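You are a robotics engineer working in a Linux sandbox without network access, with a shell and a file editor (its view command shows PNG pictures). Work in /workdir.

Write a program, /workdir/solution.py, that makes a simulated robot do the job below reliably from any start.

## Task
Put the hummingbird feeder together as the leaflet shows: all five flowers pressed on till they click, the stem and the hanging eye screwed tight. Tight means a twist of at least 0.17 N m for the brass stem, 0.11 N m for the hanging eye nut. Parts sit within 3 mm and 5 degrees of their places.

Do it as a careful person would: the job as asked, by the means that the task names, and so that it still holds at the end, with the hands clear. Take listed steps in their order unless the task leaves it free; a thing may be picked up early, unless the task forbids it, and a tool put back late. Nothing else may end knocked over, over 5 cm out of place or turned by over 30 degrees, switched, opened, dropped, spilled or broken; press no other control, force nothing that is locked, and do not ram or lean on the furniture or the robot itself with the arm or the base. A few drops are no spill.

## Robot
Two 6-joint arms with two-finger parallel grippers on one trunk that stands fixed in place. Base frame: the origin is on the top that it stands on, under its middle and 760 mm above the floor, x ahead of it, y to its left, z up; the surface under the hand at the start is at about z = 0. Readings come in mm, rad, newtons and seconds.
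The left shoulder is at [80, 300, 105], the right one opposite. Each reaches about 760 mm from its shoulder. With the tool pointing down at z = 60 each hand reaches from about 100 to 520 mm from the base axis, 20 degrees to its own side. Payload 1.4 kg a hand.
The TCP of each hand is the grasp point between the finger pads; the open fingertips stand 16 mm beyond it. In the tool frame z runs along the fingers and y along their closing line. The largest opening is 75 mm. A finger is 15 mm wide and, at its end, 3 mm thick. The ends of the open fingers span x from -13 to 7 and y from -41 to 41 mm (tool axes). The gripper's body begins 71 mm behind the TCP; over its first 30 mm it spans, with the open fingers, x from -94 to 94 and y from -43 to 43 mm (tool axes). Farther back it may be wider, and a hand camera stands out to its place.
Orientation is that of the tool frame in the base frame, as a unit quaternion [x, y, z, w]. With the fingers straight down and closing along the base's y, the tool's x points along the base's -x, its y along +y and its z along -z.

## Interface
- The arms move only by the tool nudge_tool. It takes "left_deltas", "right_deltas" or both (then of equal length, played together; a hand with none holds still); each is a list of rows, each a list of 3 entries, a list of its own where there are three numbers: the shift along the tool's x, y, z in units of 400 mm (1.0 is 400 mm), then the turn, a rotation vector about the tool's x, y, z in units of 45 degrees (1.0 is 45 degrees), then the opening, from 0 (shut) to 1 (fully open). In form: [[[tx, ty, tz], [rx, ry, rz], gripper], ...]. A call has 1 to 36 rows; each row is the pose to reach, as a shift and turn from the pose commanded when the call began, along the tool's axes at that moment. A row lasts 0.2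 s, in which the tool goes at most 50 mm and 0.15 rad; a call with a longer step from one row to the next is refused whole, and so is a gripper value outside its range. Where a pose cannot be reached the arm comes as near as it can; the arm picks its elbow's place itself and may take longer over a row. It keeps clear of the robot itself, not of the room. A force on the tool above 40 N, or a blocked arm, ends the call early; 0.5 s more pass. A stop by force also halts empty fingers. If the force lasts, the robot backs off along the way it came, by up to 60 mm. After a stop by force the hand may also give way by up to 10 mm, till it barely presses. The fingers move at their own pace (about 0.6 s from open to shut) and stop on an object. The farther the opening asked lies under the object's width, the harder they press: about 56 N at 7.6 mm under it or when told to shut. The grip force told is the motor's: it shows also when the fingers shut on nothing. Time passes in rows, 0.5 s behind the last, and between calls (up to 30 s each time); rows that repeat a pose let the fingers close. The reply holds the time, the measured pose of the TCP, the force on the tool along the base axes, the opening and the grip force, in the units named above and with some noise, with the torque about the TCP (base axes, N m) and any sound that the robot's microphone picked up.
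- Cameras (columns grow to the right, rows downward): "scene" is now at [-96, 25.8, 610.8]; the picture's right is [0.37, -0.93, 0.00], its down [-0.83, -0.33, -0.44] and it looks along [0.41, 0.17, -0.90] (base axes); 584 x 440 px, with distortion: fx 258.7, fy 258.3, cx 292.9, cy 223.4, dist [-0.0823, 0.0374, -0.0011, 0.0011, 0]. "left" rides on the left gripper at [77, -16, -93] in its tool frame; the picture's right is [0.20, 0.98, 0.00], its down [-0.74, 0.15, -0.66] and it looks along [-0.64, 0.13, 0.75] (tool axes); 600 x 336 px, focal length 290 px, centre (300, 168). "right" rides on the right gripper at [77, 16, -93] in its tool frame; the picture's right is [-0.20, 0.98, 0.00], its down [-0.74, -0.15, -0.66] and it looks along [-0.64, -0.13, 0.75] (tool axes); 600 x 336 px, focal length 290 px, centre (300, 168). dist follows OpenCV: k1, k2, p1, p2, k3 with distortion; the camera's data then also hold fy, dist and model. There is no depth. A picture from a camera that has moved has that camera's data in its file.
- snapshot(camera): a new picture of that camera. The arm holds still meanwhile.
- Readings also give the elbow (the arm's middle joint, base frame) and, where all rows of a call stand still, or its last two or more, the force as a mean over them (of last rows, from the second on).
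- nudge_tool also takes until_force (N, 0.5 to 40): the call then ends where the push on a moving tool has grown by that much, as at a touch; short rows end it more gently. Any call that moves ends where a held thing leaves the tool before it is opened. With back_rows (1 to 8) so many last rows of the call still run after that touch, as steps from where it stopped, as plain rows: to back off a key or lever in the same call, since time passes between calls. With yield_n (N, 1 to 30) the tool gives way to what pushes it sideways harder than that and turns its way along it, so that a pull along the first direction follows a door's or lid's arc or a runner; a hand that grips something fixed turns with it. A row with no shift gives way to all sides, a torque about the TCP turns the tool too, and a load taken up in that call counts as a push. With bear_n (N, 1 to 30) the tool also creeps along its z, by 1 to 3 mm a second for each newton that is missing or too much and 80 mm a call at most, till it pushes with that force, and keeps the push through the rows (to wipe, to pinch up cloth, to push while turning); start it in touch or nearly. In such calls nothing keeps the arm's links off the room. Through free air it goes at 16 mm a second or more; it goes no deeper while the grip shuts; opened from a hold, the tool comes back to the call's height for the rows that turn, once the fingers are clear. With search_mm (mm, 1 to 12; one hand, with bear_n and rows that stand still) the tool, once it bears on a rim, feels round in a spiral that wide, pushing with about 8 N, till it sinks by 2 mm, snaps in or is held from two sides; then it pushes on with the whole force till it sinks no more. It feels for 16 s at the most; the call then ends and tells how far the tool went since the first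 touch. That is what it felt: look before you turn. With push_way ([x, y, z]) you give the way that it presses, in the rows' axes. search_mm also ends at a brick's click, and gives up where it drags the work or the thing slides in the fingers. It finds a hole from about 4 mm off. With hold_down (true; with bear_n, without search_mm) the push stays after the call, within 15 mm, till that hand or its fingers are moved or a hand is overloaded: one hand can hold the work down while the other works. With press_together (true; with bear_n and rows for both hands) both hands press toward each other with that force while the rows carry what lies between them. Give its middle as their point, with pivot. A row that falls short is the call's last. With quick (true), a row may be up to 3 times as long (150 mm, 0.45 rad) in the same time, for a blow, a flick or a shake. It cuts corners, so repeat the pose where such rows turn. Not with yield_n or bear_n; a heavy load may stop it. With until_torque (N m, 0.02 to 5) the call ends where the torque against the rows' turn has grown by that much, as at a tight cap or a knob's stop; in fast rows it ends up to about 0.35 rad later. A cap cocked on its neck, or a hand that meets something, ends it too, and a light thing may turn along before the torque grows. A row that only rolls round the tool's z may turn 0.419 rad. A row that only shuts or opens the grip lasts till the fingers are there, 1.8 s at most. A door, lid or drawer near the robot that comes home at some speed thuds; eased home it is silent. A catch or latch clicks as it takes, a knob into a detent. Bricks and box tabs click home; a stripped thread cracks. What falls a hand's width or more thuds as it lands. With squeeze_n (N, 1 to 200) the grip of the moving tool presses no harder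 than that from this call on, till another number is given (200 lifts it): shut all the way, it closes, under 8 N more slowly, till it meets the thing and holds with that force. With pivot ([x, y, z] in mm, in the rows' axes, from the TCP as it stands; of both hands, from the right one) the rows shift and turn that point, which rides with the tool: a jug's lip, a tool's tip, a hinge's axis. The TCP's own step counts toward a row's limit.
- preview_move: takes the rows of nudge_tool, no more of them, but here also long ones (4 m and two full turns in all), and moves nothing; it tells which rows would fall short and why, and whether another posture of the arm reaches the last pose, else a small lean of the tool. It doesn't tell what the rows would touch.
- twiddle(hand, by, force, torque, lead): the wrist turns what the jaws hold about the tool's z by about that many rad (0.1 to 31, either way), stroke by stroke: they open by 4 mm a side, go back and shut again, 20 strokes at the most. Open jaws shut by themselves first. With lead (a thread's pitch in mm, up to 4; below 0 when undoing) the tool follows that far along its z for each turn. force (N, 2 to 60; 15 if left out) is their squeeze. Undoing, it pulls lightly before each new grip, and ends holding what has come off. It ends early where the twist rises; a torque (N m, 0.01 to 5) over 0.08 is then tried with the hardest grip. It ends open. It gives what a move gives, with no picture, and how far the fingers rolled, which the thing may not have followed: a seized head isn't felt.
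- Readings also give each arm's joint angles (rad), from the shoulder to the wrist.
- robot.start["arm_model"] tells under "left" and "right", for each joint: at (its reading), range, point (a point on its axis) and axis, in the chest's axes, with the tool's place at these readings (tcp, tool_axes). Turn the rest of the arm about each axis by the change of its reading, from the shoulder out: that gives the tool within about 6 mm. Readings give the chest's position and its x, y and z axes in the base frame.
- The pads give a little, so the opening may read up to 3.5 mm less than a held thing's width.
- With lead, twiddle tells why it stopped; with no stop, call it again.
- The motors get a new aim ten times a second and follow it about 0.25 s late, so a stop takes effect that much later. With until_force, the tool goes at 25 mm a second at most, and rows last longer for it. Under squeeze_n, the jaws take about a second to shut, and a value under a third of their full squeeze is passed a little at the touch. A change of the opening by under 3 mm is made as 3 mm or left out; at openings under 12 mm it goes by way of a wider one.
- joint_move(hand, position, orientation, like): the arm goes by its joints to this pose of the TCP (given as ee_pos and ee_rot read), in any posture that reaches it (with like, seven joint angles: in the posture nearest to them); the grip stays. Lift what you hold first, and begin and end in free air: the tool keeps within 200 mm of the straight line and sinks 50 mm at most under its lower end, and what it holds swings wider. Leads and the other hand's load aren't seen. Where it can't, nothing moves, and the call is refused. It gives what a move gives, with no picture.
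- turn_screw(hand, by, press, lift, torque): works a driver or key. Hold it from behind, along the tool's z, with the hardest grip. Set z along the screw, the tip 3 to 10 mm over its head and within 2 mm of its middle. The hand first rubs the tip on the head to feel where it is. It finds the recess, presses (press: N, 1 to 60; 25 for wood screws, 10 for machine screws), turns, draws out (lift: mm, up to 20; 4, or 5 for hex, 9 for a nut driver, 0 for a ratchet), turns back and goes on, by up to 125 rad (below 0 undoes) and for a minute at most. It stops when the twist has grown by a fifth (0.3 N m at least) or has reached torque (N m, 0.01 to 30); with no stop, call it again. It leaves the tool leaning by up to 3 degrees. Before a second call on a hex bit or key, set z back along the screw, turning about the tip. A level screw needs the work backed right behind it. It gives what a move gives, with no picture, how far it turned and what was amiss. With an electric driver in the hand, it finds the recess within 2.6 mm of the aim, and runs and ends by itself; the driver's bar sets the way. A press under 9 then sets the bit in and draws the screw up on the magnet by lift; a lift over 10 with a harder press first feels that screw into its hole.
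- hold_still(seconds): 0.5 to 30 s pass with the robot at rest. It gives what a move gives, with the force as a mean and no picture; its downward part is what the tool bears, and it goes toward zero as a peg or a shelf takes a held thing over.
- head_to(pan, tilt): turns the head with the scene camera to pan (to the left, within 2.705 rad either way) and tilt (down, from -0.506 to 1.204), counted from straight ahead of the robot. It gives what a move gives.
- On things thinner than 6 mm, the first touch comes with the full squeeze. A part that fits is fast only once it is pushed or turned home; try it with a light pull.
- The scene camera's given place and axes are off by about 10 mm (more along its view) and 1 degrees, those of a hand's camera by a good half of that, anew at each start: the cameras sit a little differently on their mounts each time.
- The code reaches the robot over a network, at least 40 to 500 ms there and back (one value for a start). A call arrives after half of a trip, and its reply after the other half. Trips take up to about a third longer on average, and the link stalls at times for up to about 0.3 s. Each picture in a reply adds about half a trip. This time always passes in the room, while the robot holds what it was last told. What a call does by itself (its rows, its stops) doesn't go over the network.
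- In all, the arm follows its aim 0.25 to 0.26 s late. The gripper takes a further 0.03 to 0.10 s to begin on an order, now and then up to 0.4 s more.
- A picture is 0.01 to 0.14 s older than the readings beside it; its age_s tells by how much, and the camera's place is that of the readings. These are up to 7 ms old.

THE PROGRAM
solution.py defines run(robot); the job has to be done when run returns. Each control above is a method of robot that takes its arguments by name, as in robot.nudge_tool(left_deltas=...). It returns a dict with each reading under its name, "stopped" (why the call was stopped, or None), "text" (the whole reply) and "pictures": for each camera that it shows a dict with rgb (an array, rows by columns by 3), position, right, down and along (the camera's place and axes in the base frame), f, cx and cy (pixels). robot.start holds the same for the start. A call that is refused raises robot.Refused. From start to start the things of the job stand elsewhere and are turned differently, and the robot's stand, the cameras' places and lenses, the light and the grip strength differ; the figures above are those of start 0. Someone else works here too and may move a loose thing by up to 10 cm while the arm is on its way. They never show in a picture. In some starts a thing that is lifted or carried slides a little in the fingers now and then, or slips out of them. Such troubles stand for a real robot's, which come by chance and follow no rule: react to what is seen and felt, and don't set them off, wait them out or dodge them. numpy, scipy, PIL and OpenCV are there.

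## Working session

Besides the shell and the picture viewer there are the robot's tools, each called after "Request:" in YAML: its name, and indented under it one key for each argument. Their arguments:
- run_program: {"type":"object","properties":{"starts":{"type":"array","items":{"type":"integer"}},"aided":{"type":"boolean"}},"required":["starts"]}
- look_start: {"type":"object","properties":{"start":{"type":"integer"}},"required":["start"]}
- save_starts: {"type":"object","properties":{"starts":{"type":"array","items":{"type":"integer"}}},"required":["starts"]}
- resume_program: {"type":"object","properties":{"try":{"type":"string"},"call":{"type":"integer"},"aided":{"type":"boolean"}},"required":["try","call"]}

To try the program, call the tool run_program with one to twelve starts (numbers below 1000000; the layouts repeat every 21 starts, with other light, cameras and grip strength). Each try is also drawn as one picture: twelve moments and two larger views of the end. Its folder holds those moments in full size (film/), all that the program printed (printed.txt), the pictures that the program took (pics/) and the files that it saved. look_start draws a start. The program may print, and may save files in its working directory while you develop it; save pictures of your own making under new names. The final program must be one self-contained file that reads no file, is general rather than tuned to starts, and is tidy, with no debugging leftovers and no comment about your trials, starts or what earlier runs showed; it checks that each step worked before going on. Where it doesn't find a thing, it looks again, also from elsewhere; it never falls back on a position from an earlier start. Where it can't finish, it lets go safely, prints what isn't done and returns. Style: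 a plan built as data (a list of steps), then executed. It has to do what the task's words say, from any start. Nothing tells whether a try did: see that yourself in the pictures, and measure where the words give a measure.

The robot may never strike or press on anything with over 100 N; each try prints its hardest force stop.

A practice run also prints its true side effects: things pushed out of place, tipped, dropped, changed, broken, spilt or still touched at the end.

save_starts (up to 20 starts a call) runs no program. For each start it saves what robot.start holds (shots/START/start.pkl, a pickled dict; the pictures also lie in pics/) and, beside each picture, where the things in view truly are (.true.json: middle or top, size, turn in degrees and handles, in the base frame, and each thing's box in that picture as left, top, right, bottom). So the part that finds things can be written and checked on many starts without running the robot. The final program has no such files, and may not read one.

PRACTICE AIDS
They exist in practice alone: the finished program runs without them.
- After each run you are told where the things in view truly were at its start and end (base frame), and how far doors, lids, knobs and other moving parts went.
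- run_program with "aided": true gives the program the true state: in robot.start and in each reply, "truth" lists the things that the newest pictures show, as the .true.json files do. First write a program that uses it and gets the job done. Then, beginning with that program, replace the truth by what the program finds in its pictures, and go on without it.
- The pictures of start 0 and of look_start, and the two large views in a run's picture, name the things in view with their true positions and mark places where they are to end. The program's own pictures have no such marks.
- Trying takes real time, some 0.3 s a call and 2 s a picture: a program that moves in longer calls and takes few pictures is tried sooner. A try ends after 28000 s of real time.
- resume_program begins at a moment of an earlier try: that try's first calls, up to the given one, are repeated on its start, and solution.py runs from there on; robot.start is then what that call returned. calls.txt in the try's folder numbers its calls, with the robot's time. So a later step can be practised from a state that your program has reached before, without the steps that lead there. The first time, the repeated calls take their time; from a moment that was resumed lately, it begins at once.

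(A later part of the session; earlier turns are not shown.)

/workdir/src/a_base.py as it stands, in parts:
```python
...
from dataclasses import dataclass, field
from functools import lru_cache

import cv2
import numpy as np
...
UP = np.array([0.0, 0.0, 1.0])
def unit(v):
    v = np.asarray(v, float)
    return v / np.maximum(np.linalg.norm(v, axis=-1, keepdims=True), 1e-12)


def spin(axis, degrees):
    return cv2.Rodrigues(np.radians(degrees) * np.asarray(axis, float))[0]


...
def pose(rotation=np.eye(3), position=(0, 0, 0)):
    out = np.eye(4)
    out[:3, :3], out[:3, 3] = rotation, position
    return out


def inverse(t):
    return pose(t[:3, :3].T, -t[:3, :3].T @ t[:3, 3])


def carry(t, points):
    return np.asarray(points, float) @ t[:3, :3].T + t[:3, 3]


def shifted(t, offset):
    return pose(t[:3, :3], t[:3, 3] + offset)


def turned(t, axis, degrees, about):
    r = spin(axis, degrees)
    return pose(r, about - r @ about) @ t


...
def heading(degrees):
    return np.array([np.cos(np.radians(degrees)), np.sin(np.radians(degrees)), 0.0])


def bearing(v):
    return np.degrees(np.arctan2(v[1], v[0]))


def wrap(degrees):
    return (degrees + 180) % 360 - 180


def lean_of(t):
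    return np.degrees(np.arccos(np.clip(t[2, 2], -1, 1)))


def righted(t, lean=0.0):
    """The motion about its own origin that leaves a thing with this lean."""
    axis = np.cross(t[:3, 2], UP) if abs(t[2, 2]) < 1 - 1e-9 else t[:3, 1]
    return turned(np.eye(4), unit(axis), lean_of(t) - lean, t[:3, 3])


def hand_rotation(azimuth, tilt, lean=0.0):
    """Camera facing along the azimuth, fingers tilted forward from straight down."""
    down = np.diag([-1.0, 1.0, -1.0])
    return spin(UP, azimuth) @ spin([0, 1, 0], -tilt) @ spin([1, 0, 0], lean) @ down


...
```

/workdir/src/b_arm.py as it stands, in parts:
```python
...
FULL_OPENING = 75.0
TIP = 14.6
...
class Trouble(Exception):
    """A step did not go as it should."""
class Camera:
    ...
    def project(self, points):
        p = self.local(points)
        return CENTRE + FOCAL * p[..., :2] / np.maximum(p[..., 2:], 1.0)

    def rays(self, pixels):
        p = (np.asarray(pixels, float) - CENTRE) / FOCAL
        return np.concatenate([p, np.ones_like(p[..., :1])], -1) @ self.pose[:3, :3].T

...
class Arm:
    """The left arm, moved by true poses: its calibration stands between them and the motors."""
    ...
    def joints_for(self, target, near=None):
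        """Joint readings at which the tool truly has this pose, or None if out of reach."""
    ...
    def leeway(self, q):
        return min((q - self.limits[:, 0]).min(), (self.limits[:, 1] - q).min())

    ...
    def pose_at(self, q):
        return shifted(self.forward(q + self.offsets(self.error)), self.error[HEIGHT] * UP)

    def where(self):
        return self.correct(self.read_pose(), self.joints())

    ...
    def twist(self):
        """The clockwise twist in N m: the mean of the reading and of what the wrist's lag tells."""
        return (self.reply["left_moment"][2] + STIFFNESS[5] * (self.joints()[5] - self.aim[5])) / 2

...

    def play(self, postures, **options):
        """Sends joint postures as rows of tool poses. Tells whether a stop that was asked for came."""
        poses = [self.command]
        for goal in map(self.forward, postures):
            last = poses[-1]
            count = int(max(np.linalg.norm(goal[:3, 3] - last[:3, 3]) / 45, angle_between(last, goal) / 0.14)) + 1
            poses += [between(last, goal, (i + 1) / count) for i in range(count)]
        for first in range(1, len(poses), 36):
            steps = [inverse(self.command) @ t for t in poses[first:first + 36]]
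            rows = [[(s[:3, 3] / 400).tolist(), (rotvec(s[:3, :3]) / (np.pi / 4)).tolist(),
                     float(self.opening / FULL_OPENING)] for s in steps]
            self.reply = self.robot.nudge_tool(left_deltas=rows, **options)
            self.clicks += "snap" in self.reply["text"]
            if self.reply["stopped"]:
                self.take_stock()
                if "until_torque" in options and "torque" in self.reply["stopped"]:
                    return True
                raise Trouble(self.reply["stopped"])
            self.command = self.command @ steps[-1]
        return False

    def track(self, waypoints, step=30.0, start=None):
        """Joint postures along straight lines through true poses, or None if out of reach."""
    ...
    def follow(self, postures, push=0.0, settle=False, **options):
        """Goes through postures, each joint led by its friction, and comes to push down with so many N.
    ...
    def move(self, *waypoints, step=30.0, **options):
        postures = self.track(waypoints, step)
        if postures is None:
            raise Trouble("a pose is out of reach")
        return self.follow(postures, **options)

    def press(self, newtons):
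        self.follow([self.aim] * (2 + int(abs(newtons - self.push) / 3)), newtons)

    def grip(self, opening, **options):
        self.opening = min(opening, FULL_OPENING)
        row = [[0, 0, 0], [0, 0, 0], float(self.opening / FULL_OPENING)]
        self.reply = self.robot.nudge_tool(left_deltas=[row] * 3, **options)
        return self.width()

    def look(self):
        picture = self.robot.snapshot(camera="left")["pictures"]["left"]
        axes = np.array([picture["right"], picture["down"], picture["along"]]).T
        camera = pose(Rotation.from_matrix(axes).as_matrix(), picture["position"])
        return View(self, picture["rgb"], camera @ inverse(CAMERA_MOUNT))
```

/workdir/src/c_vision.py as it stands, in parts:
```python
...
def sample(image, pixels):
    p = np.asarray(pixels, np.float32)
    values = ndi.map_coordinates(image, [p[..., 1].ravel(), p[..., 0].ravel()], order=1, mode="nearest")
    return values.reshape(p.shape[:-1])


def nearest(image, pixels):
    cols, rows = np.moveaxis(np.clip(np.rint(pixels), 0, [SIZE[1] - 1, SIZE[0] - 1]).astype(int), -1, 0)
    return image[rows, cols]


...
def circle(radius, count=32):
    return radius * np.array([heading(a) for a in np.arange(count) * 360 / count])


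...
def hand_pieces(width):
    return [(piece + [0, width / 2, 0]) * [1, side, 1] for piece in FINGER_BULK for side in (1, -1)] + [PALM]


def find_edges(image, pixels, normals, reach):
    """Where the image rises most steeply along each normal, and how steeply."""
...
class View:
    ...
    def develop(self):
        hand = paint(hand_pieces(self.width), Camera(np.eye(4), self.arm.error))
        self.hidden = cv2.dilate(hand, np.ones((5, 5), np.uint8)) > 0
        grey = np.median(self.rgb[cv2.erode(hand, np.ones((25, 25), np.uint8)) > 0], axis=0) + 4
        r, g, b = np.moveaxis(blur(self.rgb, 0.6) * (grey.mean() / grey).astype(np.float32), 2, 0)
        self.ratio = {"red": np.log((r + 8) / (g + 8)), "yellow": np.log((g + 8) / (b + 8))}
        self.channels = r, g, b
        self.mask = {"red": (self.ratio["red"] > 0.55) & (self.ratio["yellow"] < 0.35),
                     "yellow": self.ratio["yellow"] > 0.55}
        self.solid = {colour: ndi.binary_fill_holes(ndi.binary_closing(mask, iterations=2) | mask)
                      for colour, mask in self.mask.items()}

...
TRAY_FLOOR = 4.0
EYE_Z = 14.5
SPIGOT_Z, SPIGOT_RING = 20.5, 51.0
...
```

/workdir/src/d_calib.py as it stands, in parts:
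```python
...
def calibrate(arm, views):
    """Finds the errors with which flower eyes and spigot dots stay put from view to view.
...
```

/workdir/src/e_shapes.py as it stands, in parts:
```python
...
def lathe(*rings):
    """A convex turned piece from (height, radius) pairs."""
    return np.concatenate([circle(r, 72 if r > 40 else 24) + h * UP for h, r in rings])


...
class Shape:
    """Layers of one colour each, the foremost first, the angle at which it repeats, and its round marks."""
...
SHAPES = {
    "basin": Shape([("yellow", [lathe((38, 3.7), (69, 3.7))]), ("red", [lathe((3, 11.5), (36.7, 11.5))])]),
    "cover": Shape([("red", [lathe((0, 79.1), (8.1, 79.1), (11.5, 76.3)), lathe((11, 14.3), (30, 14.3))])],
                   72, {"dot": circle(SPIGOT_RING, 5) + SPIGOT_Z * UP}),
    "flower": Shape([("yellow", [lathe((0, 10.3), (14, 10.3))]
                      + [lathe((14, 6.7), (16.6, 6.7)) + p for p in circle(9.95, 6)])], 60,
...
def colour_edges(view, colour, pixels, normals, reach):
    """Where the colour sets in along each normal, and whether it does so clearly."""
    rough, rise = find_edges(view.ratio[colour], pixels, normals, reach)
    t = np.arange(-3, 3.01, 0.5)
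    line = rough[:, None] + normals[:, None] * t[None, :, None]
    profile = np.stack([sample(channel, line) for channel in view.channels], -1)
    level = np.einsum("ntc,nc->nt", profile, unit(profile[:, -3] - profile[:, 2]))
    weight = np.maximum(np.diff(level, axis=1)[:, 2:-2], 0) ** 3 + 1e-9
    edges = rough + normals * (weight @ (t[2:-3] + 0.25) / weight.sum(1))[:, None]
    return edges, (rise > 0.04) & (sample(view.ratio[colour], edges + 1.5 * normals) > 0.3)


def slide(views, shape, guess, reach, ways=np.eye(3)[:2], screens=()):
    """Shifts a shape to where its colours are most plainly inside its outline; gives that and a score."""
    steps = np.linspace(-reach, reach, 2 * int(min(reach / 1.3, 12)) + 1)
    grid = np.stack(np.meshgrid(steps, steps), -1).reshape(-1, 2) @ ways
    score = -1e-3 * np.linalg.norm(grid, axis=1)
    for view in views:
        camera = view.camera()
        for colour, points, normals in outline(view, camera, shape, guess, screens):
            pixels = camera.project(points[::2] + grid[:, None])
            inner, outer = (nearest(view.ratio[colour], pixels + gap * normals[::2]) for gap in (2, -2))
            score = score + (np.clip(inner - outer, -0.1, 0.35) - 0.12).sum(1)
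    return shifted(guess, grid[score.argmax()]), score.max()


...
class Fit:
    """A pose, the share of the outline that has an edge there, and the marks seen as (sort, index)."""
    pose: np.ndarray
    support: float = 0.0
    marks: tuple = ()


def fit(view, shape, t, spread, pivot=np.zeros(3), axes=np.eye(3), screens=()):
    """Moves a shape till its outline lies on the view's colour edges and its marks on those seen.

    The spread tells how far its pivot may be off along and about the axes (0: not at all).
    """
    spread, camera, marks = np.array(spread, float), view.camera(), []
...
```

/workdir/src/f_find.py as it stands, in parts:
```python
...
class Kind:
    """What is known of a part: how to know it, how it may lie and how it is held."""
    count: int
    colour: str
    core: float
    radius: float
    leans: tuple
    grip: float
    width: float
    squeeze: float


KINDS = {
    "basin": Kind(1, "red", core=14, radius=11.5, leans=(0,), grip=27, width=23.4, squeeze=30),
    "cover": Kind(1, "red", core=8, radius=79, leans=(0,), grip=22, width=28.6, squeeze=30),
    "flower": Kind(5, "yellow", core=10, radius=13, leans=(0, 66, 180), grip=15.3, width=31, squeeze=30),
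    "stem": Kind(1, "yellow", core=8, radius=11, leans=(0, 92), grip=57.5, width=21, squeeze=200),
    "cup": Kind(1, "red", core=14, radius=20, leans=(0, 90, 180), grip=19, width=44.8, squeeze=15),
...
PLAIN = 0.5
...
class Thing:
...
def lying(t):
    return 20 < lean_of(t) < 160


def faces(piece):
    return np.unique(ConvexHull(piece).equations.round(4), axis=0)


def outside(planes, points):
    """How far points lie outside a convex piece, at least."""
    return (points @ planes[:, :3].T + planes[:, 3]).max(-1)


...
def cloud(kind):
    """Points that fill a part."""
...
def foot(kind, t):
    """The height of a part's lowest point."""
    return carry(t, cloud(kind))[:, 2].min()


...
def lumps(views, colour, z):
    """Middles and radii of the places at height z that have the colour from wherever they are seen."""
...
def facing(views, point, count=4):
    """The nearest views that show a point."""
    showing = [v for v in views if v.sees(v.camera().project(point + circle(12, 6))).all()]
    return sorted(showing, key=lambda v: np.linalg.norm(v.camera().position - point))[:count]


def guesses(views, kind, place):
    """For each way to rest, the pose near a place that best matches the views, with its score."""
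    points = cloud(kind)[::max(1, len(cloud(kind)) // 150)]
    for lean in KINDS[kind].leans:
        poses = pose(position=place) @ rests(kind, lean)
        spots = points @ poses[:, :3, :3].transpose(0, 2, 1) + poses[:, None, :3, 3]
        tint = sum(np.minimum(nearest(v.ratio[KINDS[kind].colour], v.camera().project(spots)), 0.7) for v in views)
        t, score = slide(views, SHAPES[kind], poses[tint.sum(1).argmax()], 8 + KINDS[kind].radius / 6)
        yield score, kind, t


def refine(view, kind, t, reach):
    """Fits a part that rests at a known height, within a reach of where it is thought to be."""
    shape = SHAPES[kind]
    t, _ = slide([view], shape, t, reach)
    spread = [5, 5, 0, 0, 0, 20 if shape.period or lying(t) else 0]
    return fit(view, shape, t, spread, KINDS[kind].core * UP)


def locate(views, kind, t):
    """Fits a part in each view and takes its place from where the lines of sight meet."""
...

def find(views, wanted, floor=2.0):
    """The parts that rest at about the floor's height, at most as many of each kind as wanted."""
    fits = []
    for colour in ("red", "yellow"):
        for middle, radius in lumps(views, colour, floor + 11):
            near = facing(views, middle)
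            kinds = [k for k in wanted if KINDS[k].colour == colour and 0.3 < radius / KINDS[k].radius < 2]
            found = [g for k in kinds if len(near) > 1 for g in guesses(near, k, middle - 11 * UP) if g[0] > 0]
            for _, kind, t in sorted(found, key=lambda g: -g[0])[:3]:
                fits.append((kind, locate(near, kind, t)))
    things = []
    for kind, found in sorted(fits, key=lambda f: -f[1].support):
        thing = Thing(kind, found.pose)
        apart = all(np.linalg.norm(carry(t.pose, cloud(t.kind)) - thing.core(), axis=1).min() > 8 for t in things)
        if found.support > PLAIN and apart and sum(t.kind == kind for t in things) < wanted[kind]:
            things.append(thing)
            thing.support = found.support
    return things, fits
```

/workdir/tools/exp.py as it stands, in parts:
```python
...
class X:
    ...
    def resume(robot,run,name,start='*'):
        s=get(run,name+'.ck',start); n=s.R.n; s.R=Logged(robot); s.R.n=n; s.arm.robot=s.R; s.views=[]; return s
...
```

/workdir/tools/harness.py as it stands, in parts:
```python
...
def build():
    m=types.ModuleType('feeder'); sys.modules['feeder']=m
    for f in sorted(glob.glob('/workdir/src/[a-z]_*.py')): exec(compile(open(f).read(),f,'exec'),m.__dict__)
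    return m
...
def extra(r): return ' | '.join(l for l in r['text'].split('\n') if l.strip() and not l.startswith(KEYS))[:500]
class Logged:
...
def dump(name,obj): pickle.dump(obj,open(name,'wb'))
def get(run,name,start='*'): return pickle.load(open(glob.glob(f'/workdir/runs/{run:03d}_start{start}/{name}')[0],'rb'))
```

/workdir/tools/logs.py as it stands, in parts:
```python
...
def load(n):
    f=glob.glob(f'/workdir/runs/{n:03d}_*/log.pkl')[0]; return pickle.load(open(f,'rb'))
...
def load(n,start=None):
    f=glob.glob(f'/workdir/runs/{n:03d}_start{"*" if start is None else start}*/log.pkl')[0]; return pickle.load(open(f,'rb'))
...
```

```bash
cd /workdir; python - <<'EOF'
s=open('src/a_base.py').read()
s=s.replace('from functools import lru_cache\n','from functools import lru_cache\nfrom itertools import groupby, product\n')
open('src/a_base.py','w').write(s)

s=open('src/c_vision.py').read()
s=s.replace('''        self.channels = r, g, b
''','''        self.tint = {colour: 0.9 * np.tanh(ratio / 0.9) for colour, ratio in self.ratio.items()}
        self.channels = r, g, b
''')
open('src/c_vision.py','w').write(s)

s=open('src/e_shapes.py').read()
s=s.replace('find_edges(view.ratio[colour]','find_edges(view.tint[colour]').replace('(rise > 0.04) & (sample(view.ratio','(rise > 0.035) & (sample(view.ratio').replace('nearest(view.ratio[colour]','nearest(view.tint[colour]').replace('-0.1, 0.35) - 0.12','-0.1, 0.3) - 0.1')
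open('src/e_shapes.py','w').write(s)

s=open('src/b_arm.py').read()
s=s.replace('''            self.reply = self.robot.nudge_tool(left_deltas=rows, **options)
            self.clicks += "snap" in self.reply["text"]
            if''','''            self.send(rows, **options)
            if''').replace('''        self.reply = self.robot.nudge_tool(left_deltas=[row] * 3, **options)
''','''        self.send([row] * 3, **options)
''').replace('''    def play(self''','''    def send(self, rows, **options):
        self.reply = self.robot.nudge_tool(left_deltas=rows, **options)
        self.clicks += "snap" in self.reply["text"]

    def play(self''').replace('''    def press(self''','''    def home_in(self, goal):
        """Creeps till the readings show the tool right over or at the goal. Gives the pose that was aimed at."""
        aimed = goal
        for _ in range(4):
            self.move(aimed, step=2)
            miss = (goal - self.where())[:3, 3] * [1, 1, 0]
            if np.linalg.norm(miss) < 0.45:
                break
            aimed = shifted(aimed, 0.8 * miss)
        return aimed

    def press(self''')
open('src/b_arm.py','w').write(s)

s=open('src/f_find.py').read()
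s=s.replace('''    pose: np.ndarray

    def core''','''    pose: np.ndarray
    fast: bool = False

    def points(self):
        return carry(self.pose, cloud(self.kind))

    def grip(self):
        return carry(self.pose, KINDS[self.kind].grip * UP)

    def core''')
s=s.replace("sum(np.minimum(nearest(v.ratio[KINDS[kind].colour], v.camera().project(spots)), 0.7) for v in views)","sum(nearest(v.tint[KINDS[kind].colour], v.camera().project(spots)) for v in views)")
s=s.replace('''    """What is known of a part: how to know it, how it may lie and how it is held."""''','''    """A part: the colour, height and radius of its bulk, the leans it can rest at, and how it is held."""''')
a=s.index('def find(')
s=s[:a]+'''def find(views, wanted, known=(), floors=(2,)):
    """Parts that rest at about one of the floors' heights, at most as many of each kind as wanted."""
    fits = []
    for colour, floor in product(("red", "yellow"), floors):
        for middle, radius in lumps(views, colour, floor + 11):
            near = facing(views, middle)
            kinds = [k for k in wanted if wanted[k] and KINDS[k].colour == colour and 0.3 < radius / KINDS[k].radius < 2]
            found = [g for k in kinds if len(near) > 1 for g in guesses(near, k, middle - 11 * UP) if g[0] > 0]
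            for _, kind, t in sorted(found, key=lambda g: -g[0])[:3]:
                fits.append((kind, locate(near, kind, t), floor))
    things = []
    for kind, found, floor in sorted(fits, key=lambda f: 0.1 * (lean_of(f[1].pose) > 160) - f[1].support):
        thing, height = Thing(kind, found.pose), foot(kind, found.pose)
        apart = all(np.linalg.norm(t.points() - thing.core(), axis=1).min() > 7 for t in [*known, *things])
        if found.support > PLAIN and apart and -8 < height - floor < 16 and sum(t.kind == kind for t in things) < wanted[kind]:
            level = KINDS[kind].floor(height) if False else height
            things.append(thing)
    return things


'''
s=s.replace("            level = KINDS[kind].floor(height) if False else height\n","            if abs(height - 2) < 6:\n                thing.pose = shifted(thing.pose, (TRAY_FLOOR * (height > 0 and kind != \"cover\") - height) * UP)\n")
open('src/f_find.py','w').write(s)

open('src/g_motion.py','w').write('''# ---------------------------------------------------------------- moving among the parts

BODY = np.array([[x, y, z] for x in (-94, 94) for y in (-45, 45) for z in (-71, -180)])
TRAY_RIM, MARGIN, BITE, SLACK = 16.0, 14.0, 6.0, 14.0
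SHOULDER = np.eye(6)[1]
LIFTS = (0, 0.05, 0.1, 0.17, 0.26, 0.38, 0.5)
LEVERS = np.array([380, 380, 330, 300, 300, 280])
CLEAR_PIXEL = np.array([300.0, 90.0])


def holding(point, azimuth, tilt):
    """The tool pose with a point between the pads, near their ends."""
    r = hand_rotation(azimuth, tilt)
    return pose(r, point - (TIP - BITE) * r[:, 2])


def azimuth_of(tool):
    return bearing(tool[:3, 1]) - 90


def paced(corners):
    """Postures along a path through joint space that sets out and arrives slowly."""
    length, marks = np.r_[0, np.cumsum(np.abs(np.diff(corners, axis=0) * LEVERS).max(1) + 1e-6)], [0]
    while marks[-1] < length[-1]:
        marks.append(marks[-1] + min(36, 8 + 0.7 * marks[-1], 4 + 0.4 * (length[-1] - marks[-1])))
    return list(np.stack([np.interp(marks[1:], length, column) for column in np.transpose(corners)], 1))


class Gauge:
    """Tells how much room the hand and its load have at a tool pose."""

    def __init__(self, things, width, load=None):
        pieces = hand_pieces(width) + [BODY] + ([load.points()] if load else [])
        self.hulls, self.corners = [faces(piece) for piece in pieces], np.concatenate(pieces)
        self.points = np.concatenate([np.zeros((0, 3))] + [thing.points() for thing in things])

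    def gap(self, tool):
        local = carry(inverse(tool), self.points)
        local = local[np.linalg.norm(local, axis=1) < 220]
        return min(outside(planes, local).min(initial=100) for planes in self.hulls)

    def room(self, tool, floor):
        return min(self.gap(tool), carry(tool, self.corners)[:, 2].min() - floor)

    def fits(self, tool, gap):
        """Whether the fingers are clear of the table, the body of the tray's rim, and all of the things."""
        tips = carry(tool, self.corners[:8])[:, 2].min()
        return tips > 0 and carry(tool, BODY)[:, 2].min() > TRAY_RIM + 3 and self.gap(tool) > gap


class Bench:
    """The arm among the things it knows of. The held part's pose is in the tool frame."""

    def __init__(self, robot):
        self.arm = Arm(robot)
        self.loose, self.feeder, self.held = [], [], None

    def gauge(self):
        width = KINDS[self.held.kind].width if self.held else max(self.arm.width(), self.arm.opening)
        return Gauge(self.loose + self.feeder, width, self.held)

    def reaches(self, *tools, leeway=0.07):
        return all(q is not None and self.arm.leeway(q) > leeway for q in map(self.arm.joints_for, tools))

    def travel(self, goal, floor=TRAY_RIM, settle=False):
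        """Goes to a pose or a posture, lifting the arm at the shoulder as far as the things need it."""
        start, end = self.arm.aim, goal if goal.ndim == 1 else self.arm.joints_for(goal)
        if end is None:
            raise Trouble("a pose is out of reach")
        gauge = self.gauge()

        def clear(a, b, need):
            return all(gauge.room(self.arm.pose_at(q), floor) > need for q in paced([a, b])[::-1])

        def lifted(q):
            need = min(MARGIN, gauge.room(self.arm.pose_at(q), floor)) - 3
            return [(lift, q - lift * SHOULDER) for lift in LIFTS if clear(q, q - lift * SHOULDER, need)]

        for (_, up), (_, over) in sorted(product(lifted(start), lifted(end)), key=lambda p: p[0][0] + p[1][0]):
            if clear(over, up, MARGIN) and clear(over, over, MARGIN):
                self.arm.follow(paced([start, up, over, end]), settle=settle)
                return
        raise Trouble("there is no free way")

    def rise(self, height):
        """Goes straight up by so much, or as far as the arm can."""
        here = self.arm.pose_at(self.arm.aim)
        for share in (1, 0.8, 0.6, 0.4, 0.2):
            postures = self.arm.track([shifted(here, share * height * UP)], 9)
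            if postures:
                self.arm.follow(postures)
                return

    def look_at(self, point, azimuth, tilt, distance):
        """Takes a picture of a point from the free pose that is nearest to the wanted one."""
        self.arm.opening = FULL_OPENING
        gauge = self.gauge()
        changes = product((0, 25, 50, 80), (0, 20, -20, 45, -45, 75, -75, 110, -110), (0, 10, -10, 20, 32))
        for farther, turn, more in sorted(changes, key=lambda c: 0.6 * c[0] + abs(c[1]) + 2 * abs(c[2])):
            r = hand_rotation(azimuth + turn, tilt + more)
            camera = Camera(pose(r), self.arm.error)
            tool = pose(r, point - camera.position - (distance + farther) * unit(camera.rays(CLEAR_PIXEL)))
            if gauge.room(tool, TRAY_RIM) > MARGIN + 2 and np.linalg.norm(tool[:2, 3]) > 150 and self.reaches(tool):
                self.travel(tool)
                return self.arm.look()
        raise Trouble("there is no free view")

    def grasps(self, thing, tilts):
        """Tool poses at which the open hand fits round a loose part, the handiest first."""
        point, period = thing.grip(), SHAPES[thing.kind].period
        gauge = Gauge([t for t in self.loose + self.feeder if t is not thing], KINDS[thing.kind].width + SLACK)
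        if lying(thing.pose):
            options = [(0, bearing(thing.pose[:3, 2]) + turn) for turn in (0, 180)]
        else:
            options = [(80 * bool(period and turn % period), bearing(thing.pose[:3, 0]) + turn) for turn in range(0, 360, 12)]
        options.sort(key=lambda o: o[0] + abs(wrap(o[1] - self.arm.outward(point))))
        for gap, tilt, (_, azimuth) in product((5, 1.5), tilts, options):
            tool = holding(point, azimuth, tilt)
            above = shifted(tool, self.headroom(thing, tool) * UP)
            if gauge.fits(tool, gap) and gauge.fits(shifted(tool, 15 * UP), gap) and self.reaches(tool, above):
                yield tool

    def headroom(self, thing, tool):
        """How far the hand has to rise for its fingertips to pass over a thing."""
        return thing.points()[:, 2].max() + TIP + 8 - tool[2, 3]

    def close_on(self, thing):
        kind = KINDS[thing.kind]
        if not -4 < self.arm.grip(0, squeeze_n=kind.squeeze) - kind.width < 4:
            raise Trouble(f"the fingers did not get the {thing.kind}")

    def pick(self, thing, tool):
        """Takes a last look at a loose part, grips it with the tool's pose corrected, and lifts it."""
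        kind, planned = KINDS[thing.kind], thing.grip()
        view = self.look_at(thing.points().mean(0), azimuth_of(tool), 10, 170)
        found = refine(view, thing.kind, thing.pose, 14)
        if found.support < PLAIN:
            raise Trouble(f"the {thing.kind} is not where it was")
        thing.pose = found.pose
        tool = shifted(tool, thing.grip() - planned)
        self.arm.opening = kind.width + SLACK
        self.travel(shifted(tool, self.headroom(thing, tool) * UP))
        self.arm.move(shifted(tool, 8 * UP), step=9)
        self.arm.move(tool, step=4)
        if self.arm.where()[2, 3] > tool[2, 3] + 3:
            raise Trouble(f"the fingers do not get down beside the {thing.kind}")
        self.close_on(thing)
        hold = Thing(thing.kind, inverse(self.arm.where()) @ thing.pose)
        square = unit(hold.pose[:3, 2] * [1, 0, 1])
        hold.pose = turned(hold.pose, np.cross(hold.pose[:3, 2], square), np.degrees(1), hold.grip())
        self.held = Thing(thing.kind, shifted(hold.pose, -hold.grip() * [0, 1, 0]))
        self.loose.remove(thing)
        self.rise(32)

    def sight_held(self, view):
        """Measures how the part sits in the fingers."""
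        tool, shape = view.tool(), SHAPES[self.held.kind]
        t, _ = slide([view], shape, tool @ self.held.pose, 7, view.camera().pose[:3, :2].T)
        across = unit(np.cross(tool[:3, 1], t[:3, 2]))
        axes = np.array([across, np.cross(t[:3, 2], across), t[:3, 2]]).T
        found = fit(view, shape, t, [2, 1, 2, 0.3, 1.5, 15 * bool(shape.period)], KINDS[self.held.kind].grip * UP, axes)
        if found.support < 0.35:
            raise Trouble(f"the {self.held.kind} is not seen in the fingers")
        self.held.pose = inverse(tool) @ found.pose

    def carrying(self, place, azimuth, lean=0.0):
        """The tool pose that has the held part upright, or leaning, with its foot at a place."""
        tool = pose(hand_rotation(azimuth, 0))
        tool = righted(tool @ self.held.pose, lean) @ tool
        return shifted(tool, place - (tool @ self.held.pose)[:3, 3])

    def let_go(self, thing):
        """Opens the fingers round a thing and rises clear of it."""
        self.arm.press(0)
        self.arm.grip(KINDS[thing.kind].width + SLACK)
        self.held = None
        self.rise(self.headroom(thing, self.arm.where()))


''')

open('src/h_job.py','w').write('''# ---------------------------------------------------------------- the job

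# Where the hand looks from: the TCP, the azimuth, the tilt and the lean.
SURVEY = [((230, 320, 150), -60, 20, 10), ((290, 430, 150), -80, -10, 10), ((260, 380, 150), 80, 5, -20),
          ((260, 410, 150), 150, -10, 0), ((290, 370, 150), 90, 20, -20), ((340, 220, 150), 70, -5, -10),
          ((270, 120, 150), 20, -5, -10), ((270, -50, 160), 30, 5, -20), ((190, -100, 160), -70, 20, 0),
          ((230, 30, 150), -60, 10, 0), ((230, 180, 150), -70, 0, 10), ((310, 160, 150), -130, -10, 10),
          ((250, -40, 150), -110, 20, 0), ((250, -60, 150), -140, 5, 10)]
TALLEST_LOOSE = 104.0
WORK_SPOTS = np.array([[190, -25, 0], [185, -50, 0], [180, -75, 0], [175, -100, 0]], float)
COVER_FOOT, COVER_TOP, FLOWER_FOOT = 28.0, 39.5, 40.0
SPIGOTS = circle(SPIGOT_RING, 5)
STUD, ROD_END = lathe((58, 3.7), (69, 3.7)), lathe((145, 2.8), (155.6, 2.8))
HOVER = 6.0
DITHER = ((0, 0), (0, 0), (1.6, 0), (-1.6, 0), (0, 1.6), (0, -1.6), (3, 0), (-3, 0))
UPRIGHT_ENOUGH = {"stem": (0, 7), "nut": (0, 12, 20, 28), "flower": (0, 10, 18), "cup": (0, 15, 25, 32)}


class Job(Bench):
    """Builds the feeder. Its list of things begins with the basin and grows by one with each step."""

    def __init__(self, robot):
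        super().__init__(robot)
        self.calibrated, self.surveys, self.spare = False, 0, []

    # Finding things

    def tour(self, floor):
        """Pictures of the whole table, from other places each time, keeping above the floor's height."""
        shift = 22 * heading(137 * self.surveys) * bool(self.surveys)
        self.surveys += 1
        self.arm.opening, views = FULL_OPENING, []
        gauge = self.gauge()
        for position, *angles in SURVEY:
            q = self.arm.joints_for(pose(hand_rotation(*angles), position + shift))
            raised = [] if q is None else [q - lift * SHOULDER for lift in LIFTS]
            q = next((q for q in raised if gauge.room(self.arm.pose_at(q), floor) > MARGIN), None)
            if q is not None:
                self.travel(q, floor, settle=not self.calibrated)
                views.append(self.arm.look())
        return views

    def survey(self, kind):
        """Finds the feeder and the loose parts anew, till one of this kind is among them."""
        floor, views = max([TALLEST_LOOSE] + [t.points()[:, 2].max() for t in self.feeder]), []
        for _ in range(3):
            views += self.tour(floor)
            self.calibrated = self.calibrated or calibrate(self.arm, views) >= 12
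            if not self.calibrated or self.feeder and not self.find_feeder(views):
                continue
            wanted = {name: k.count - sum(t.kind == name for t in self.feeder) for name, k in KINDS.items()}
            things = find(views, wanted, self.feeder, (2, COVER_TOP)[:1 + (len(self.feeder) > 1)])
            self.loose, floor = [t for t in things if not self.on_spigot(t)], TALLEST_LOOSE
            if kind is None or any(t.kind == kind for t in self.loose):
                return
        raise Trouble(f"the {kind or 'feeder'} is not found")

    def find_feeder(self, views):
        base = self.feeder[:2][-1]
        for found in find(views, {base.kind: 1}, floors=(base.pose[2, 3],)):
            self.shift_feeder(pose(position=(found.pose - base.pose)[:3, 3] * [1, 1, 0]))
            return any(self.sight_feeder(view, COVER_TOP * UP) for view in facing(views, found.core()))
        return False

    def on_spigot(self, thing):
        x, y, z = carry(inverse(self.feeder[0].pose), thing.pose[:3, 3]) if self.feeder else np.zeros(3)
        return abs(np.hypot(x, y) - SPIGOT_RING) < 5 and abs(z - FLOWER_FOOT) < 6 and not lying(thing.pose)

    def shift_feeder(self, motion):
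        for thing in self.feeder:
            thing.pose = motion @ thing.pose

    def feeder_shape(self):
        if len(self.feeder) == 1:
            return SHAPES["basin"]
        stub = {"cover": STUD, "flower": STUD, "cup": ROD_END}.get(self.feeder[-1].kind)
        layers = [] if stub is None else [("yellow", [stub])]
        for colour, things in groupby(self.feeder[:0:-1], lambda t: KINDS[t.kind].colour):
            layers.append((colour, [p for t in things for p in SHAPES[t.kind].pieces(inverse(self.feeder[0].pose) @ t.pose)]))
        return Shape(layers, 72, {"dot": SPIGOTS + (COVER_FOOT + SPIGOT_Z) * UP, "eye": SPIGOTS + (FLOWER_FOOT + EYE_Z) * UP})

    def taken(self):
        """The numbers of the spigots that have a flower."""
        places = [carry(inverse(self.feeder[0].pose), t.pose[:3, 3]) for t in self.feeder if t.kind == "flower"]
        return {round(bearing(place) / 72) % 5 for place in places}

    def sight_feeder(self, view, point):
        """Measures where a point of the feeder is as seen from here. Tells whether the feeder was seen."""
        shape, before = self.feeder_shape(), self.feeder[0].pose
        screens = SHAPES[self.held.kind].pieces(view.tool() @ self.held.pose) if self.held else []
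        t, _ = slide([view], shape, shifted(before, -before[2, 3] * UP), 14, screens=screens)
        spread = [3, 3, 3, 0.15, 0.15, 5] if shape.period else [3, 3, 0, 0, 0, 0]
        found = fit(view, shape, t, spread, point, screens=screens)
        if found.support < 0.4:
            return False
        upright = righted(found.pose) @ found.pose
        upright = shifted(upright, carry(found.pose, point) - carry(upright, point))
        taken = self.taken()
        turn = max(range(5), key=lambda k: sum(((i + k) % 5 in taken) == (sort == "eye") for sort, i in found.marks))
        self.shift_feeder(upright @ pose(spin(UP, -72 * turn)) @ inverse(before))
        return True

    def inspect(self):
        """Looks whether the newest part of the feeder is in its place."""
        thing = self.feeder[-1]
        middle = thing.points().mean(0)
        for turn in (0, 50, -50):
            view = self.look_at(middle, self.arm.outward(middle) + turn, 12, 180)
            if self.sight_feeder(view, carry(inverse(self.feeder[0].pose), middle)):
                found = fit(view, SHAPES[thing.kind], thing.pose, [1, 1, 0, 0, 0, 20 * bool(SHAPES[thing.kind].period)])
                if found.support > 0.4 and np.linalg.norm((found.pose - thing.pose)[:3, 3]) < 3:
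                    return
        raise Trouble(f"the {thing.kind} is not seen in its place")

    # Fetching and putting down

    def places(self, lean, spots, turns):
        """Tool poses that bring the held part down at a free spot with this lean."""
        gauge = Gauge(self.loose + self.feeder, KINDS[self.held.kind].width + SLACK, self.held)
        for turn, spot in product(turns, spots):
            tool = self.carrying(spot, self.arm.outward(spot) + turn, lean)
            tool = shifted(tool, (spot[2] - foot(self.held.kind, tool @ self.held.pose)) * UP)
            if gauge.fits(tool, 8) and self.reaches(tool, shifted(tool, 30 * UP)):
                yield tool

    def put_down(self, lean, spots, turns=(0, 30, -30, 60, -60, 85, -85, 105, -105)):
        """Sets the held part down at the first spot that will do, and gives it as it should then rest."""
        tool = next(self.places(lean, spots, turns), None)
        if tool is None:
            raise Trouble(f"there is no place to put the {self.held.kind}")
        self.travel(shifted(tool, 30 * UP))
        self.arm.move(shifted(tool, 6 * UP), step=6)
        self.arm.move(tool, step=2)
        t = tool @ self.held.pose
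        thing = Thing(self.held.kind, t if lean > 45 else righted(t) @ t)
        thing.pose = shifted(thing.pose, (foot(thing.kind, t) - foot(thing.kind, thing.pose)) * UP)
        self.let_go(thing)
        return thing

    def upending(self, thing):
        """A grasp of a lying part and the least lean at which it can then be put down, or None."""
        grasps = list(self.grasps(thing, (0, 12, -12, 20, -20, 26, -26, 31, -31, 35, -35)))
        self.loose.remove(thing)
        try:
            for lean, tool in product(UPRIGHT_ENOUGH[thing.kind], grasps):
                self.held = Thing(thing.kind, inverse(tool) @ thing.pose)
                if next(self.places(lean + 2, self.spare, range(-105, 106, 15)), None) is not None:
                    return tool, lean
            return None
        finally:
            self.loose, self.held = self.loose + [thing], None

    def stand_up(self, thing):
        """Stands a lying part on the table, or first lays it across the arm where that can be done."""
        tool, lean = self.upending(thing) or (next(self.grasps(thing, (0, 12, 24)), None), lean_of(thing.pose))
        if tool is None:
            raise Trouble(f"the {thing.kind} lies where the hand cannot take it")
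        self.pick(thing, tool)
        self.sight_held(self.arm.look())
        turns = (90, -90, 70, -70) if lean > 45 else sorted(range(-105, 106, 15), key=abs)
        lean = next((a for a in lean + np.arange(7) if next(self.places(a, self.spare, turns), None) is not None), lean)
        self.loose.append(self.put_down(lean, self.spare, turns))

    def fetch(self, kind, tilts):
        """Takes a part of this kind upright into the hand."""
        for _ in range(4):
            things = sorted((t for t in self.loose if t.kind == kind), key=lambda t: round(lean_of(t.pose) / 20))
            if not things:
                raise Trouble(f"no {kind} is in sight")
            for thing in things:
                tool = next(self.grasps(thing, tilts), None) if lean_of(thing.pose) < 20 else None
                if tool is not None:
                    self.pick(thing, tool)
                    if kind == "cover":
                        self.spare = thing.pose[:3, 3] * [1, 1, 0] + np.r_[[[0, 0, 0]], circle(55, 6)]
                    return
            self.stand_up(things[-1])
        raise Trouble(f"the {kind} does not stay upright")

    # Setting parts on

    def seat(self, step, height):
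        """The point of the feeder, in its own frame, where the step's part goes."""
        if step.kind != "flower":
            return height * UP
        return SPIGOTS[min(set(range(5)) - self.taken())] + height * UP

    def over(self, step, height, azimuth):
        return self.carrying(carry(self.feeder[0].pose, self.seat(step, height)), azimuth)

    def sight_both(self, step):
        view = self.arm.look()
        self.sight_held(view)
        if not self.sight_feeder(view, self.seat(step, step.entry)):
            raise Trouble("the feeder is not where it was")

    def align(self, step, azimuth):
        """Brings the held part just over its seat, measuring both in the same pictures."""
        for _ in range(4):
            self.sight_both(step)
            goal = self.over(step, step.entry + HOVER, azimuth)
            if np.linalg.norm((goal - self.arm.where())[:3, 3]) < 3:
                return
            self.arm.move(shifted(goal, max(self.arm.where()[2, 3] - goal[2, 3], 0) * UP), goal, step=8, settle=True)

    def align_cover(self, step, azimuth):
        """The cover hides the basin, so the two are measured side by side."""
        goal = self.over(step, step.entry + 2 * HOVER, azimuth)
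        sides = [shifted(goal, 115 * heading(azimuth + turn)) for turn in (90, -90)]
        self.travel(next((side for side in sides if self.reaches(side)), goal), settle=True)
        self.sight_both(step)
        self.arm.move(self.over(step, step.entry + 2 * HOVER, azimuth), step=20)
        self.arm.move(self.over(step, step.entry + HOVER, azimuth), step=4, settle=True)
        self.sight_held(self.arm.look())

    def height(self):
        """The height of the held part's foot on the feeder."""
        return (self.arm.where() @ self.held.pose)[2, 3] - self.feeder[0].pose[2, 3]

    def lower(self, step, azimuth, offset):
        """Lowers the held part gently and tells whether it went on, down to where it should rest."""
        start = self.arm.home_in(shifted(self.over(step, step.entry + 2, azimuth), offset))
        depth = step.entry - step.rest
        self.arm.move(shifted(start, -(2 + min(depth, 6)) * UP), step=1.5)
        self.arm.press(3)
        if self.height() > step.entry - 2.2:
            return False
        self.arm.move(shifted(start, -(2 + depth) * UP), step=3, push=3)
        return self.height() < step.rest + 2.5

    def set_on(self, step):
        """Fetches the step's part and leaves it, still held, loosely on its seat."""
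        axis = self.feeder[0].pose[:3, 3]
        outward = self.arm.outward(axis)
        top = max(step.entry + HOVER, max(t.points()[:, 2].max() for t in self.feeder) - axis[2] + HOVER)
        point = axis + (top + KINDS[step.kind].grip + 5) * UP
        self.fetch(step.kind, [t for t in (12, 18, 25, 30) if self.reaches(holding(point, outward + 30, t))] or [30])
        turns = (50, 40, 30, 15) if step.pitch else ()
        azimuth = outward + next((a for a in turns if self.reaches(self.over(step, top + 3, outward + a))), 0)
        if step.kind != "cover":
            self.travel(self.over(step, top, azimuth), settle=True)
        for offset in DITHER:
            (self.align_cover if step.kind == "cover" else self.align)(step, azimuth)
            if self.lower(step, azimuth, spin(UP, azimuth) @ [*offset, 0]):
                break
            self.arm.move(self.over(step, step.entry + HOVER, azimuth), step=4)
            self.arm.follow([self.arm.aim], settle=True)
        else:
            raise Trouble(f"the {step.kind} does not go on")
        yaw = pose(spin(UP, bearing((self.arm.where() @ self.held.pose)[:3, 0])))
        if step.kind == "cover":
            self.feeder[0].pose = shifted(yaw, self.feeder[0].pose[:3, 3])
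        self.feeder.append(Thing(step.kind, shifted(yaw, carry(self.feeder[0].pose, self.seat(step, step.seat)))))
        self.held = None

    def take_hold(self, thing, azimuth, tilt):
        """Comes down on a part of the feeder and grips it."""
        self.look_for_feeder(thing)
        tool = holding(thing.grip(), azimuth, tilt)
        self.arm.opening = KINDS[thing.kind].width + SLACK
        above = next((a for a in (shifted(tool, s * self.headroom(thing, tool) * UP) for s in (1, 0.7, 0.4)) if self.reaches(a)), tool)
        self.travel(above)
        self.arm.move(tool, step=5)
        self.close_on(thing)

    def look_for_feeder(self, thing):
        view = self.look_at(thing.core(), self.arm.outward(thing.core()), 12, 180)
        if not self.sight_feeder(view, carry(inverse(self.feeder[0].pose), thing.core())):
            raise Trouble("the feeder is not where it was")

    # The ways to make a part fast

    def stand_basin(self, step):
        """Brings the basin to where the arm has room to work on the feeder's top."""
        self.fetch("basin", (25, 30, 20))
        spots = sorted(WORK_SPOTS, key=lambda s: any(np.linalg.norm((t.core() - s)[:2]) < 145 for t in self.loose))
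        basin = self.put_down(0, spots)
        self.feeder.append(basin)

    def rest(self, thing, step):
        """Parts that only lie on their seats need nothing more."""

    def clip(self, thing, step):
        """Presses harder and harder till the part clicks."""
        heard = self.arm.clicks
        for newtons in range(8, 34, 4):
            self.arm.press(newtons)
            if self.arm.clicks > heard:
                return
        raise Trouble(f"the {thing.kind} does not click")

    def screw(self, thing, step):
        """Turns a part down stroke by stroke till the twist rises, then tightens it."""
        axis, total, limit = thing.grip(), 0.0, 0.12
        tilt = round(lean_of(self.arm.where() @ pose(spin([1, 0, 0], 180))))
        outward = self.arm.outward(axis)
        ends = [next(outward + sense * a for a in range(120, -1, -5) if not a or self.reaches(holding(axis + 3 * UP, outward + sense * a, tilt), leeway=0.1)) for sense in (1, -1)]
        needed = 360 * (step.rest - step.seat) / step.pitch
        while total < 1.6 * needed:
            tool = self.arm.pose_at(self.arm.aim)
            sweep = (azimuth_of(tool) - ends[1] + 20) % 360 - 20
            self.arm.press(5 if total < 300 else 10)
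            stopped = self.arm.move(*self.arc(tool, sweep, axis), push=self.arm.push, until_torque=limit)
            total += (azimuth_of(tool) - azimuth_of(self.arm.where()) + 20) % 360 - 20
            self.regrip(thing, holding(axis, ends[0], tilt))
            if stopped:
                if self.tighten(thing, step):
                    return
                limit += 0.04
        raise Trouble(f"the {thing.kind} does not get tight")

    def arc(self, tool, sweep, axis):
        return [turned(tool, UP, -a, axis) for a in np.linspace(0, sweep, int(abs(sweep) / 20) + 2)[1:]]

    def regrip(self, thing, tool):
        """Opens, turns back about the part and grips it again."""
        self.arm.press(0)
        self.arm.grip(KINDS[thing.kind].width + SLACK)
        back = (azimuth_of(tool) - azimuth_of(self.arm.where()) + 20) % 360 - 20
        self.arm.move(*self.arc(tool, back, thing.grip())[::-1], tool)
        self.close_on(thing)

    def tighten(self, thing, step):
        """Turns on by small steps with the hardest grip, holding the feeder down, till the twist is there."""
        self.arm.grip(0, squeeze_n=200)
        self.arm.press(14)
        tool = self.arm.pose_at(self.arm.aim)
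        for angle in range(3, 46, 3):
            self.arm.move(turned(tool, UP, -angle, thing.grip()), push=14)
            if self.arm.twist() >= step.twist:
                self.arm.move(turned(tool, UP, 4 - angle, thing.grip()), push=14)
                return True
        return False

    # Running the plan

    def do(self, step, number):
        """Does what is left of a step, which puts the feeder's part of that number on."""
        gripped = len(self.feeder) == number and number > 0
        if len(self.feeder) == number:
            (self.set_on if number else self.stand_basin)(step)
        thing = self.feeder[number]
        if not thing.fast:
            if step.finish is not Job.rest and not gripped:
                self.take_hold(thing, self.arm.outward(thing.grip()), 15)
                gripped = True
            step.finish(self, thing, step)
            thing.fast = True
        if gripped:
            self.let_go(thing)
        self.inspect()

    def free_hand(self):
        """Puts down what the hand still holds, or opens it, and rises."""
        self.arm.press(0)
        if self.held and self.arm.width() > KINDS[self.held.kind].width - 6:
            self.rise(45)
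            self.loose.append(self.put_down(0, self.spare if len(self.spare) else WORK_SPOTS))
        self.held = None
        self.arm.grip(self.arm.width() + SLACK)
        self.rise(50)


@dataclass
class Step:
    """A part and how it is made fast. Heights are those of its foot on the feeder: where it meets
    its seat, where it rests loosely and where it ends. Twists are in N m and allow for the reading's error."""
    text: str
    kind: str
    finish: object
    entry: float = 0.0
    rest: float = 0.0
    seat: float = 0.0
    pitch: float = 0.0
    twist: float = 0.0


PLAN = [
    Step("stand the basin within reach", "basin", Job.rest),
    Step("lay the cover on the basin", "cover", Job.rest, entry=69, rest=COVER_FOOT, seat=COVER_FOOT),
    *[Step(f"press flower {n} on till it clicks", "flower", Job.clip, entry=48.5, rest=41, seat=FLOWER_FOOT)
      for n in range(1, 6)],
    Step("screw the brass stem tight", "stem", Job.screw, entry=69, rest=65, seat=58, pitch=1.25, twist=0.40),
    Step("slide the ant moat cup onto the stem", "cup", Job.rest, entry=156, rest=117.5, seat=117.5),
    Step("screw the hanging eye tight", "nut", Job.screw, entry=156, rest=152, seat=145, pitch=1.0, twist=0.32),
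]
TRIES = 5


def attempt(job, step, number):
    """Tries a step several times, each time after a trouble from a fresh look at the table."""
    for count in range(TRIES):
        try:
            if count or not job.calibrated:
                job.free_hand()
                job.survey(step.kind if len(job.feeder) == number else None)
            job.do(step, number)
            return True
        except (Trouble, job.arm.robot.Refused) as trouble:
            print(f"Trouble while trying to {step.text}: {trouble}")
    return False


def run(robot):
    job = Job(robot)
    for number, step in enumerate(PLAN):
        if not attempt(job, step, number):
            print("Not done: " + "; ".join(later.text for later in PLAN[number:]))
            try:
                job.free_hand()
            except (Trouble, robot.Refused):
                job.arm.grip(FULL_OPENING)
            return
    print("The feeder is put together.")
''')
EOF
cat > tools/devrun.py <<'EOF'
"""runs the sources with logging; solution.py in development only imports this"""
import sys; sys.path.insert(0,'/workdir/tools')
from harness import *
F=build(); globals().update({k:v for k,v in F.__dict__.items() if not k.startswith('__')})
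class D: views=[]; R=None; job=None; t0=0; stack=[]; out=None
def log(*a):
    print(f'[{D.R.n}]',*a,file=D.out,flush=True)
def tr(v,*names):
    return ' '.join(f"{t['name'].split()[-1]}{[int(a) for a in t['centre']]}t{t['tilt']}y{t['yaw']:.0f}" for n in names for t in (getattr(v,'truth',None) or []) if t['name'].endswith('port' if n=='flower' else n))
def wrapm(cls,name,after=None,before=None):
    f=getattr(cls,name)
    def g(self,*a,**k):
        D.stack.append(name); pre=before(self,*a,**k) if before else None
        try: r=f(self,*a,**k)
        except Trouble as e:
            if not getattr(e,'seen',0): e.seen=1; log('TROUBLE',e,'in','>'.join(D.stack),'|',extra(D.R.last)); print(D.R.n,'>'.join(D.stack))
            raise
        finally: D.stack.pop()
        if after: after(self,r,pre,*a,**k)
        return r
    setattr(cls,name,g); return g
def onlook(arm,v,pre):
    v.truth=D.R.last.get('truth'); v.n=D.R.n; v.tag='>'.join(D.stack); v.fits=[]; v.error=arm.error.copy(); D.views.append(v)
wrapm(Arm,'look',onlook)
_fit=F.fit
def fit2(view,shape,t,*a,**k):
    r=_fit(view,shape,t,*a,**k)
    if 'survey' not in D.stack or 'sight_feeder' in D.stack:
        name=next((n for n,s in SHAPES.items() if s is shape),'feeder')
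        view.fits.append(dict(name=name,shape=shape if name=='feeder' else None,t=t,a=a,k=k,pose=r.pose,support=r.support,why=D.stack[-1]))
        log('  fit',D.stack[-1],name,'s%.2f'%r.support,r.pose[:3,3].round(1),'lean %.1f yaw %.0f'%(lean_of(r.pose),bearing(r.pose[:3,0])),'marks',''.join(s[0]+str(i) for s,i in r.marks),'|',tr(view,'basin' if name=='feeder' else name) if name!='flower' else '')
    return r
F.fit=fit2
def onsend(arm,r,pre,rows,**k):
    e=extra(arm.reply)
    if e and ('heard' in e.lower() or 'sound' in e.lower() or arm.reply['stopped']): log('   text',e[:200])
wrapm(Arm,'send',onsend)
def onhome(arm,r,pre,goal): log('  home miss',(arm.where()-goal)[:3,3],'bias',(r-goal)[:2,3],'calls',D.R.n-pre)
wrapm(Arm,'home_in',onhome,lambda s,g:D.R.n)
def things(j): return '; '.join(f'{t.kind}{t.pose[:3,3].round().astype(int).tolist()}l{lean_of(t.pose):.0f}' for t in j.loose)
wrapm(Job,'survey',lambda j,r,p,k:log('survey',things(j),'err',j.arm.error))
def onpick(j,r,p,thing,tool): log('picked',thing.kind,'az %.0f'%wrap(azimuth_of(tool)-j.arm.outward(tool[:3,3])),'w',j.arm.width(),'grip',j.held.grip().round(1))
wrapm(Job,'pick',onpick)
wrapm(Job,'sight_held',lambda j,r,p,v:log('  held grip',j.held.grip().round(1),'axis',j.held.pose[:3,2].round(3)))
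def onlower(j,r,p,step,az,off):
    log('lower',step.kind,r,'height %.1f (entry %.1f rest %.1f)'%(j.height(),step.entry,step.rest),'off',off[:2],'F',j.arm.reply['left_ft_force'])
    if D.probe:
        v=j.arm.look(); keep=j.held.pose.copy(),[t.pose.copy() for t in j.feeder]
        try:
            j.sight_held(v); j.sight_feeder(v,j.seat(step,step.entry)); d=spin(UP,-az)@((v.tool()@j.held.pose)[:3,3]-carry(j.feeder[0].pose,j.seat(step,step.rest)))
            log('SEATED' if r else 'MISSED',step.kind,d)
        except Trouble: pass
        j.held.pose=keep[0]
        for t,p in zip(j.feeder,keep[1]): t.pose=p
D.probe=True
wrapm(Job,'lower',onlower)
wrapm(Job,'regrip',lambda j,r,p,th,tool:log('  regrip w',j.arm.width(),'miss',(j.arm.where()-tool)[:3,3].round(1),'before: twist %.2f az %.0f'%p),lambda j,th,tool:(j.arm.twist(),wrap(azimuth_of(j.arm.where())-j.arm.outward(th.grip()))))
_tw=Arm.twist
def tw(arm):
    r=_tw(arm)
    if D.stack and D.stack[-1]=='tighten': log('  twist %.2f'%r,'M',arm.reply['left_moment'][2],'az %.1f'%azimuth_of(arm.where()))
    return r
Arm.twist=tw
wrapm(Job,'tighten',lambda j,r,p,*a:log('tighten',r))
for n in ('travel','look_at','put_down','stand_up','fetch','align','align_cover','set_on','take_hold','inspect','sight_feeder','free_hand','let_go','find_feeder','close_on'): wrapm(Job,n)
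wrapm(Job,'upending',lambda j,r,p,t:log('upending',None if r is None else (r[1],r[0][:3,2])))
for n in ('clip','screw'):
    old=getattr(Job,n); new=wrapm(Job,n,lambda j,r,p,th,st:log('fast',th.kind,'push',j.arm.push,'F',j.arm.reply['left_ft_force']))
    for s in PLAN:
        if s.finish is old: s.finish=new
def ondo(j,r,p,step,number):
    log('DONE',step.text,'t',j.arm.reply['time'],'real %.0f'%(time.time()-D.t0),tr(D.views[-1],step.kind,'basin'))
    dump(f'job{number+1}.ck',(j,D.R.n))
wrapm(Job,'do',ondo)
def save_all():
    for v in D.views:
        for k in ('ratio','tint','channels','mask','solid','hidden'): v.__dict__.pop(k,None)
    dump('views.pkl',D.views); dump('log.pkl',D.R.log)
def run(robot,resume=None):
    D.R=Logged(robot); D.t0=time.time(); D.out=open('dev.txt','w')
    try:
        if resume is None: F.run(D.R)
        else:
            job,D.R.n=get(resume[0],f'job{resume[2]}.ck',resume[1]); job.arm.robot=D.R
            for number,step in list(enumerate(PLAN))[resume[2]:]:
                if not attempt(job,step,number): print('not done',step.text); break
    finally: save_all(); print('real %.0f s'%(time.time()-D.t0))
EOF
cat > solution.py <<'EOF'
import sys; sys.path.insert(0,'/workdir/tools')
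from devrun import run
EOF
python -c "import solution"
```

```text
(no output)
```

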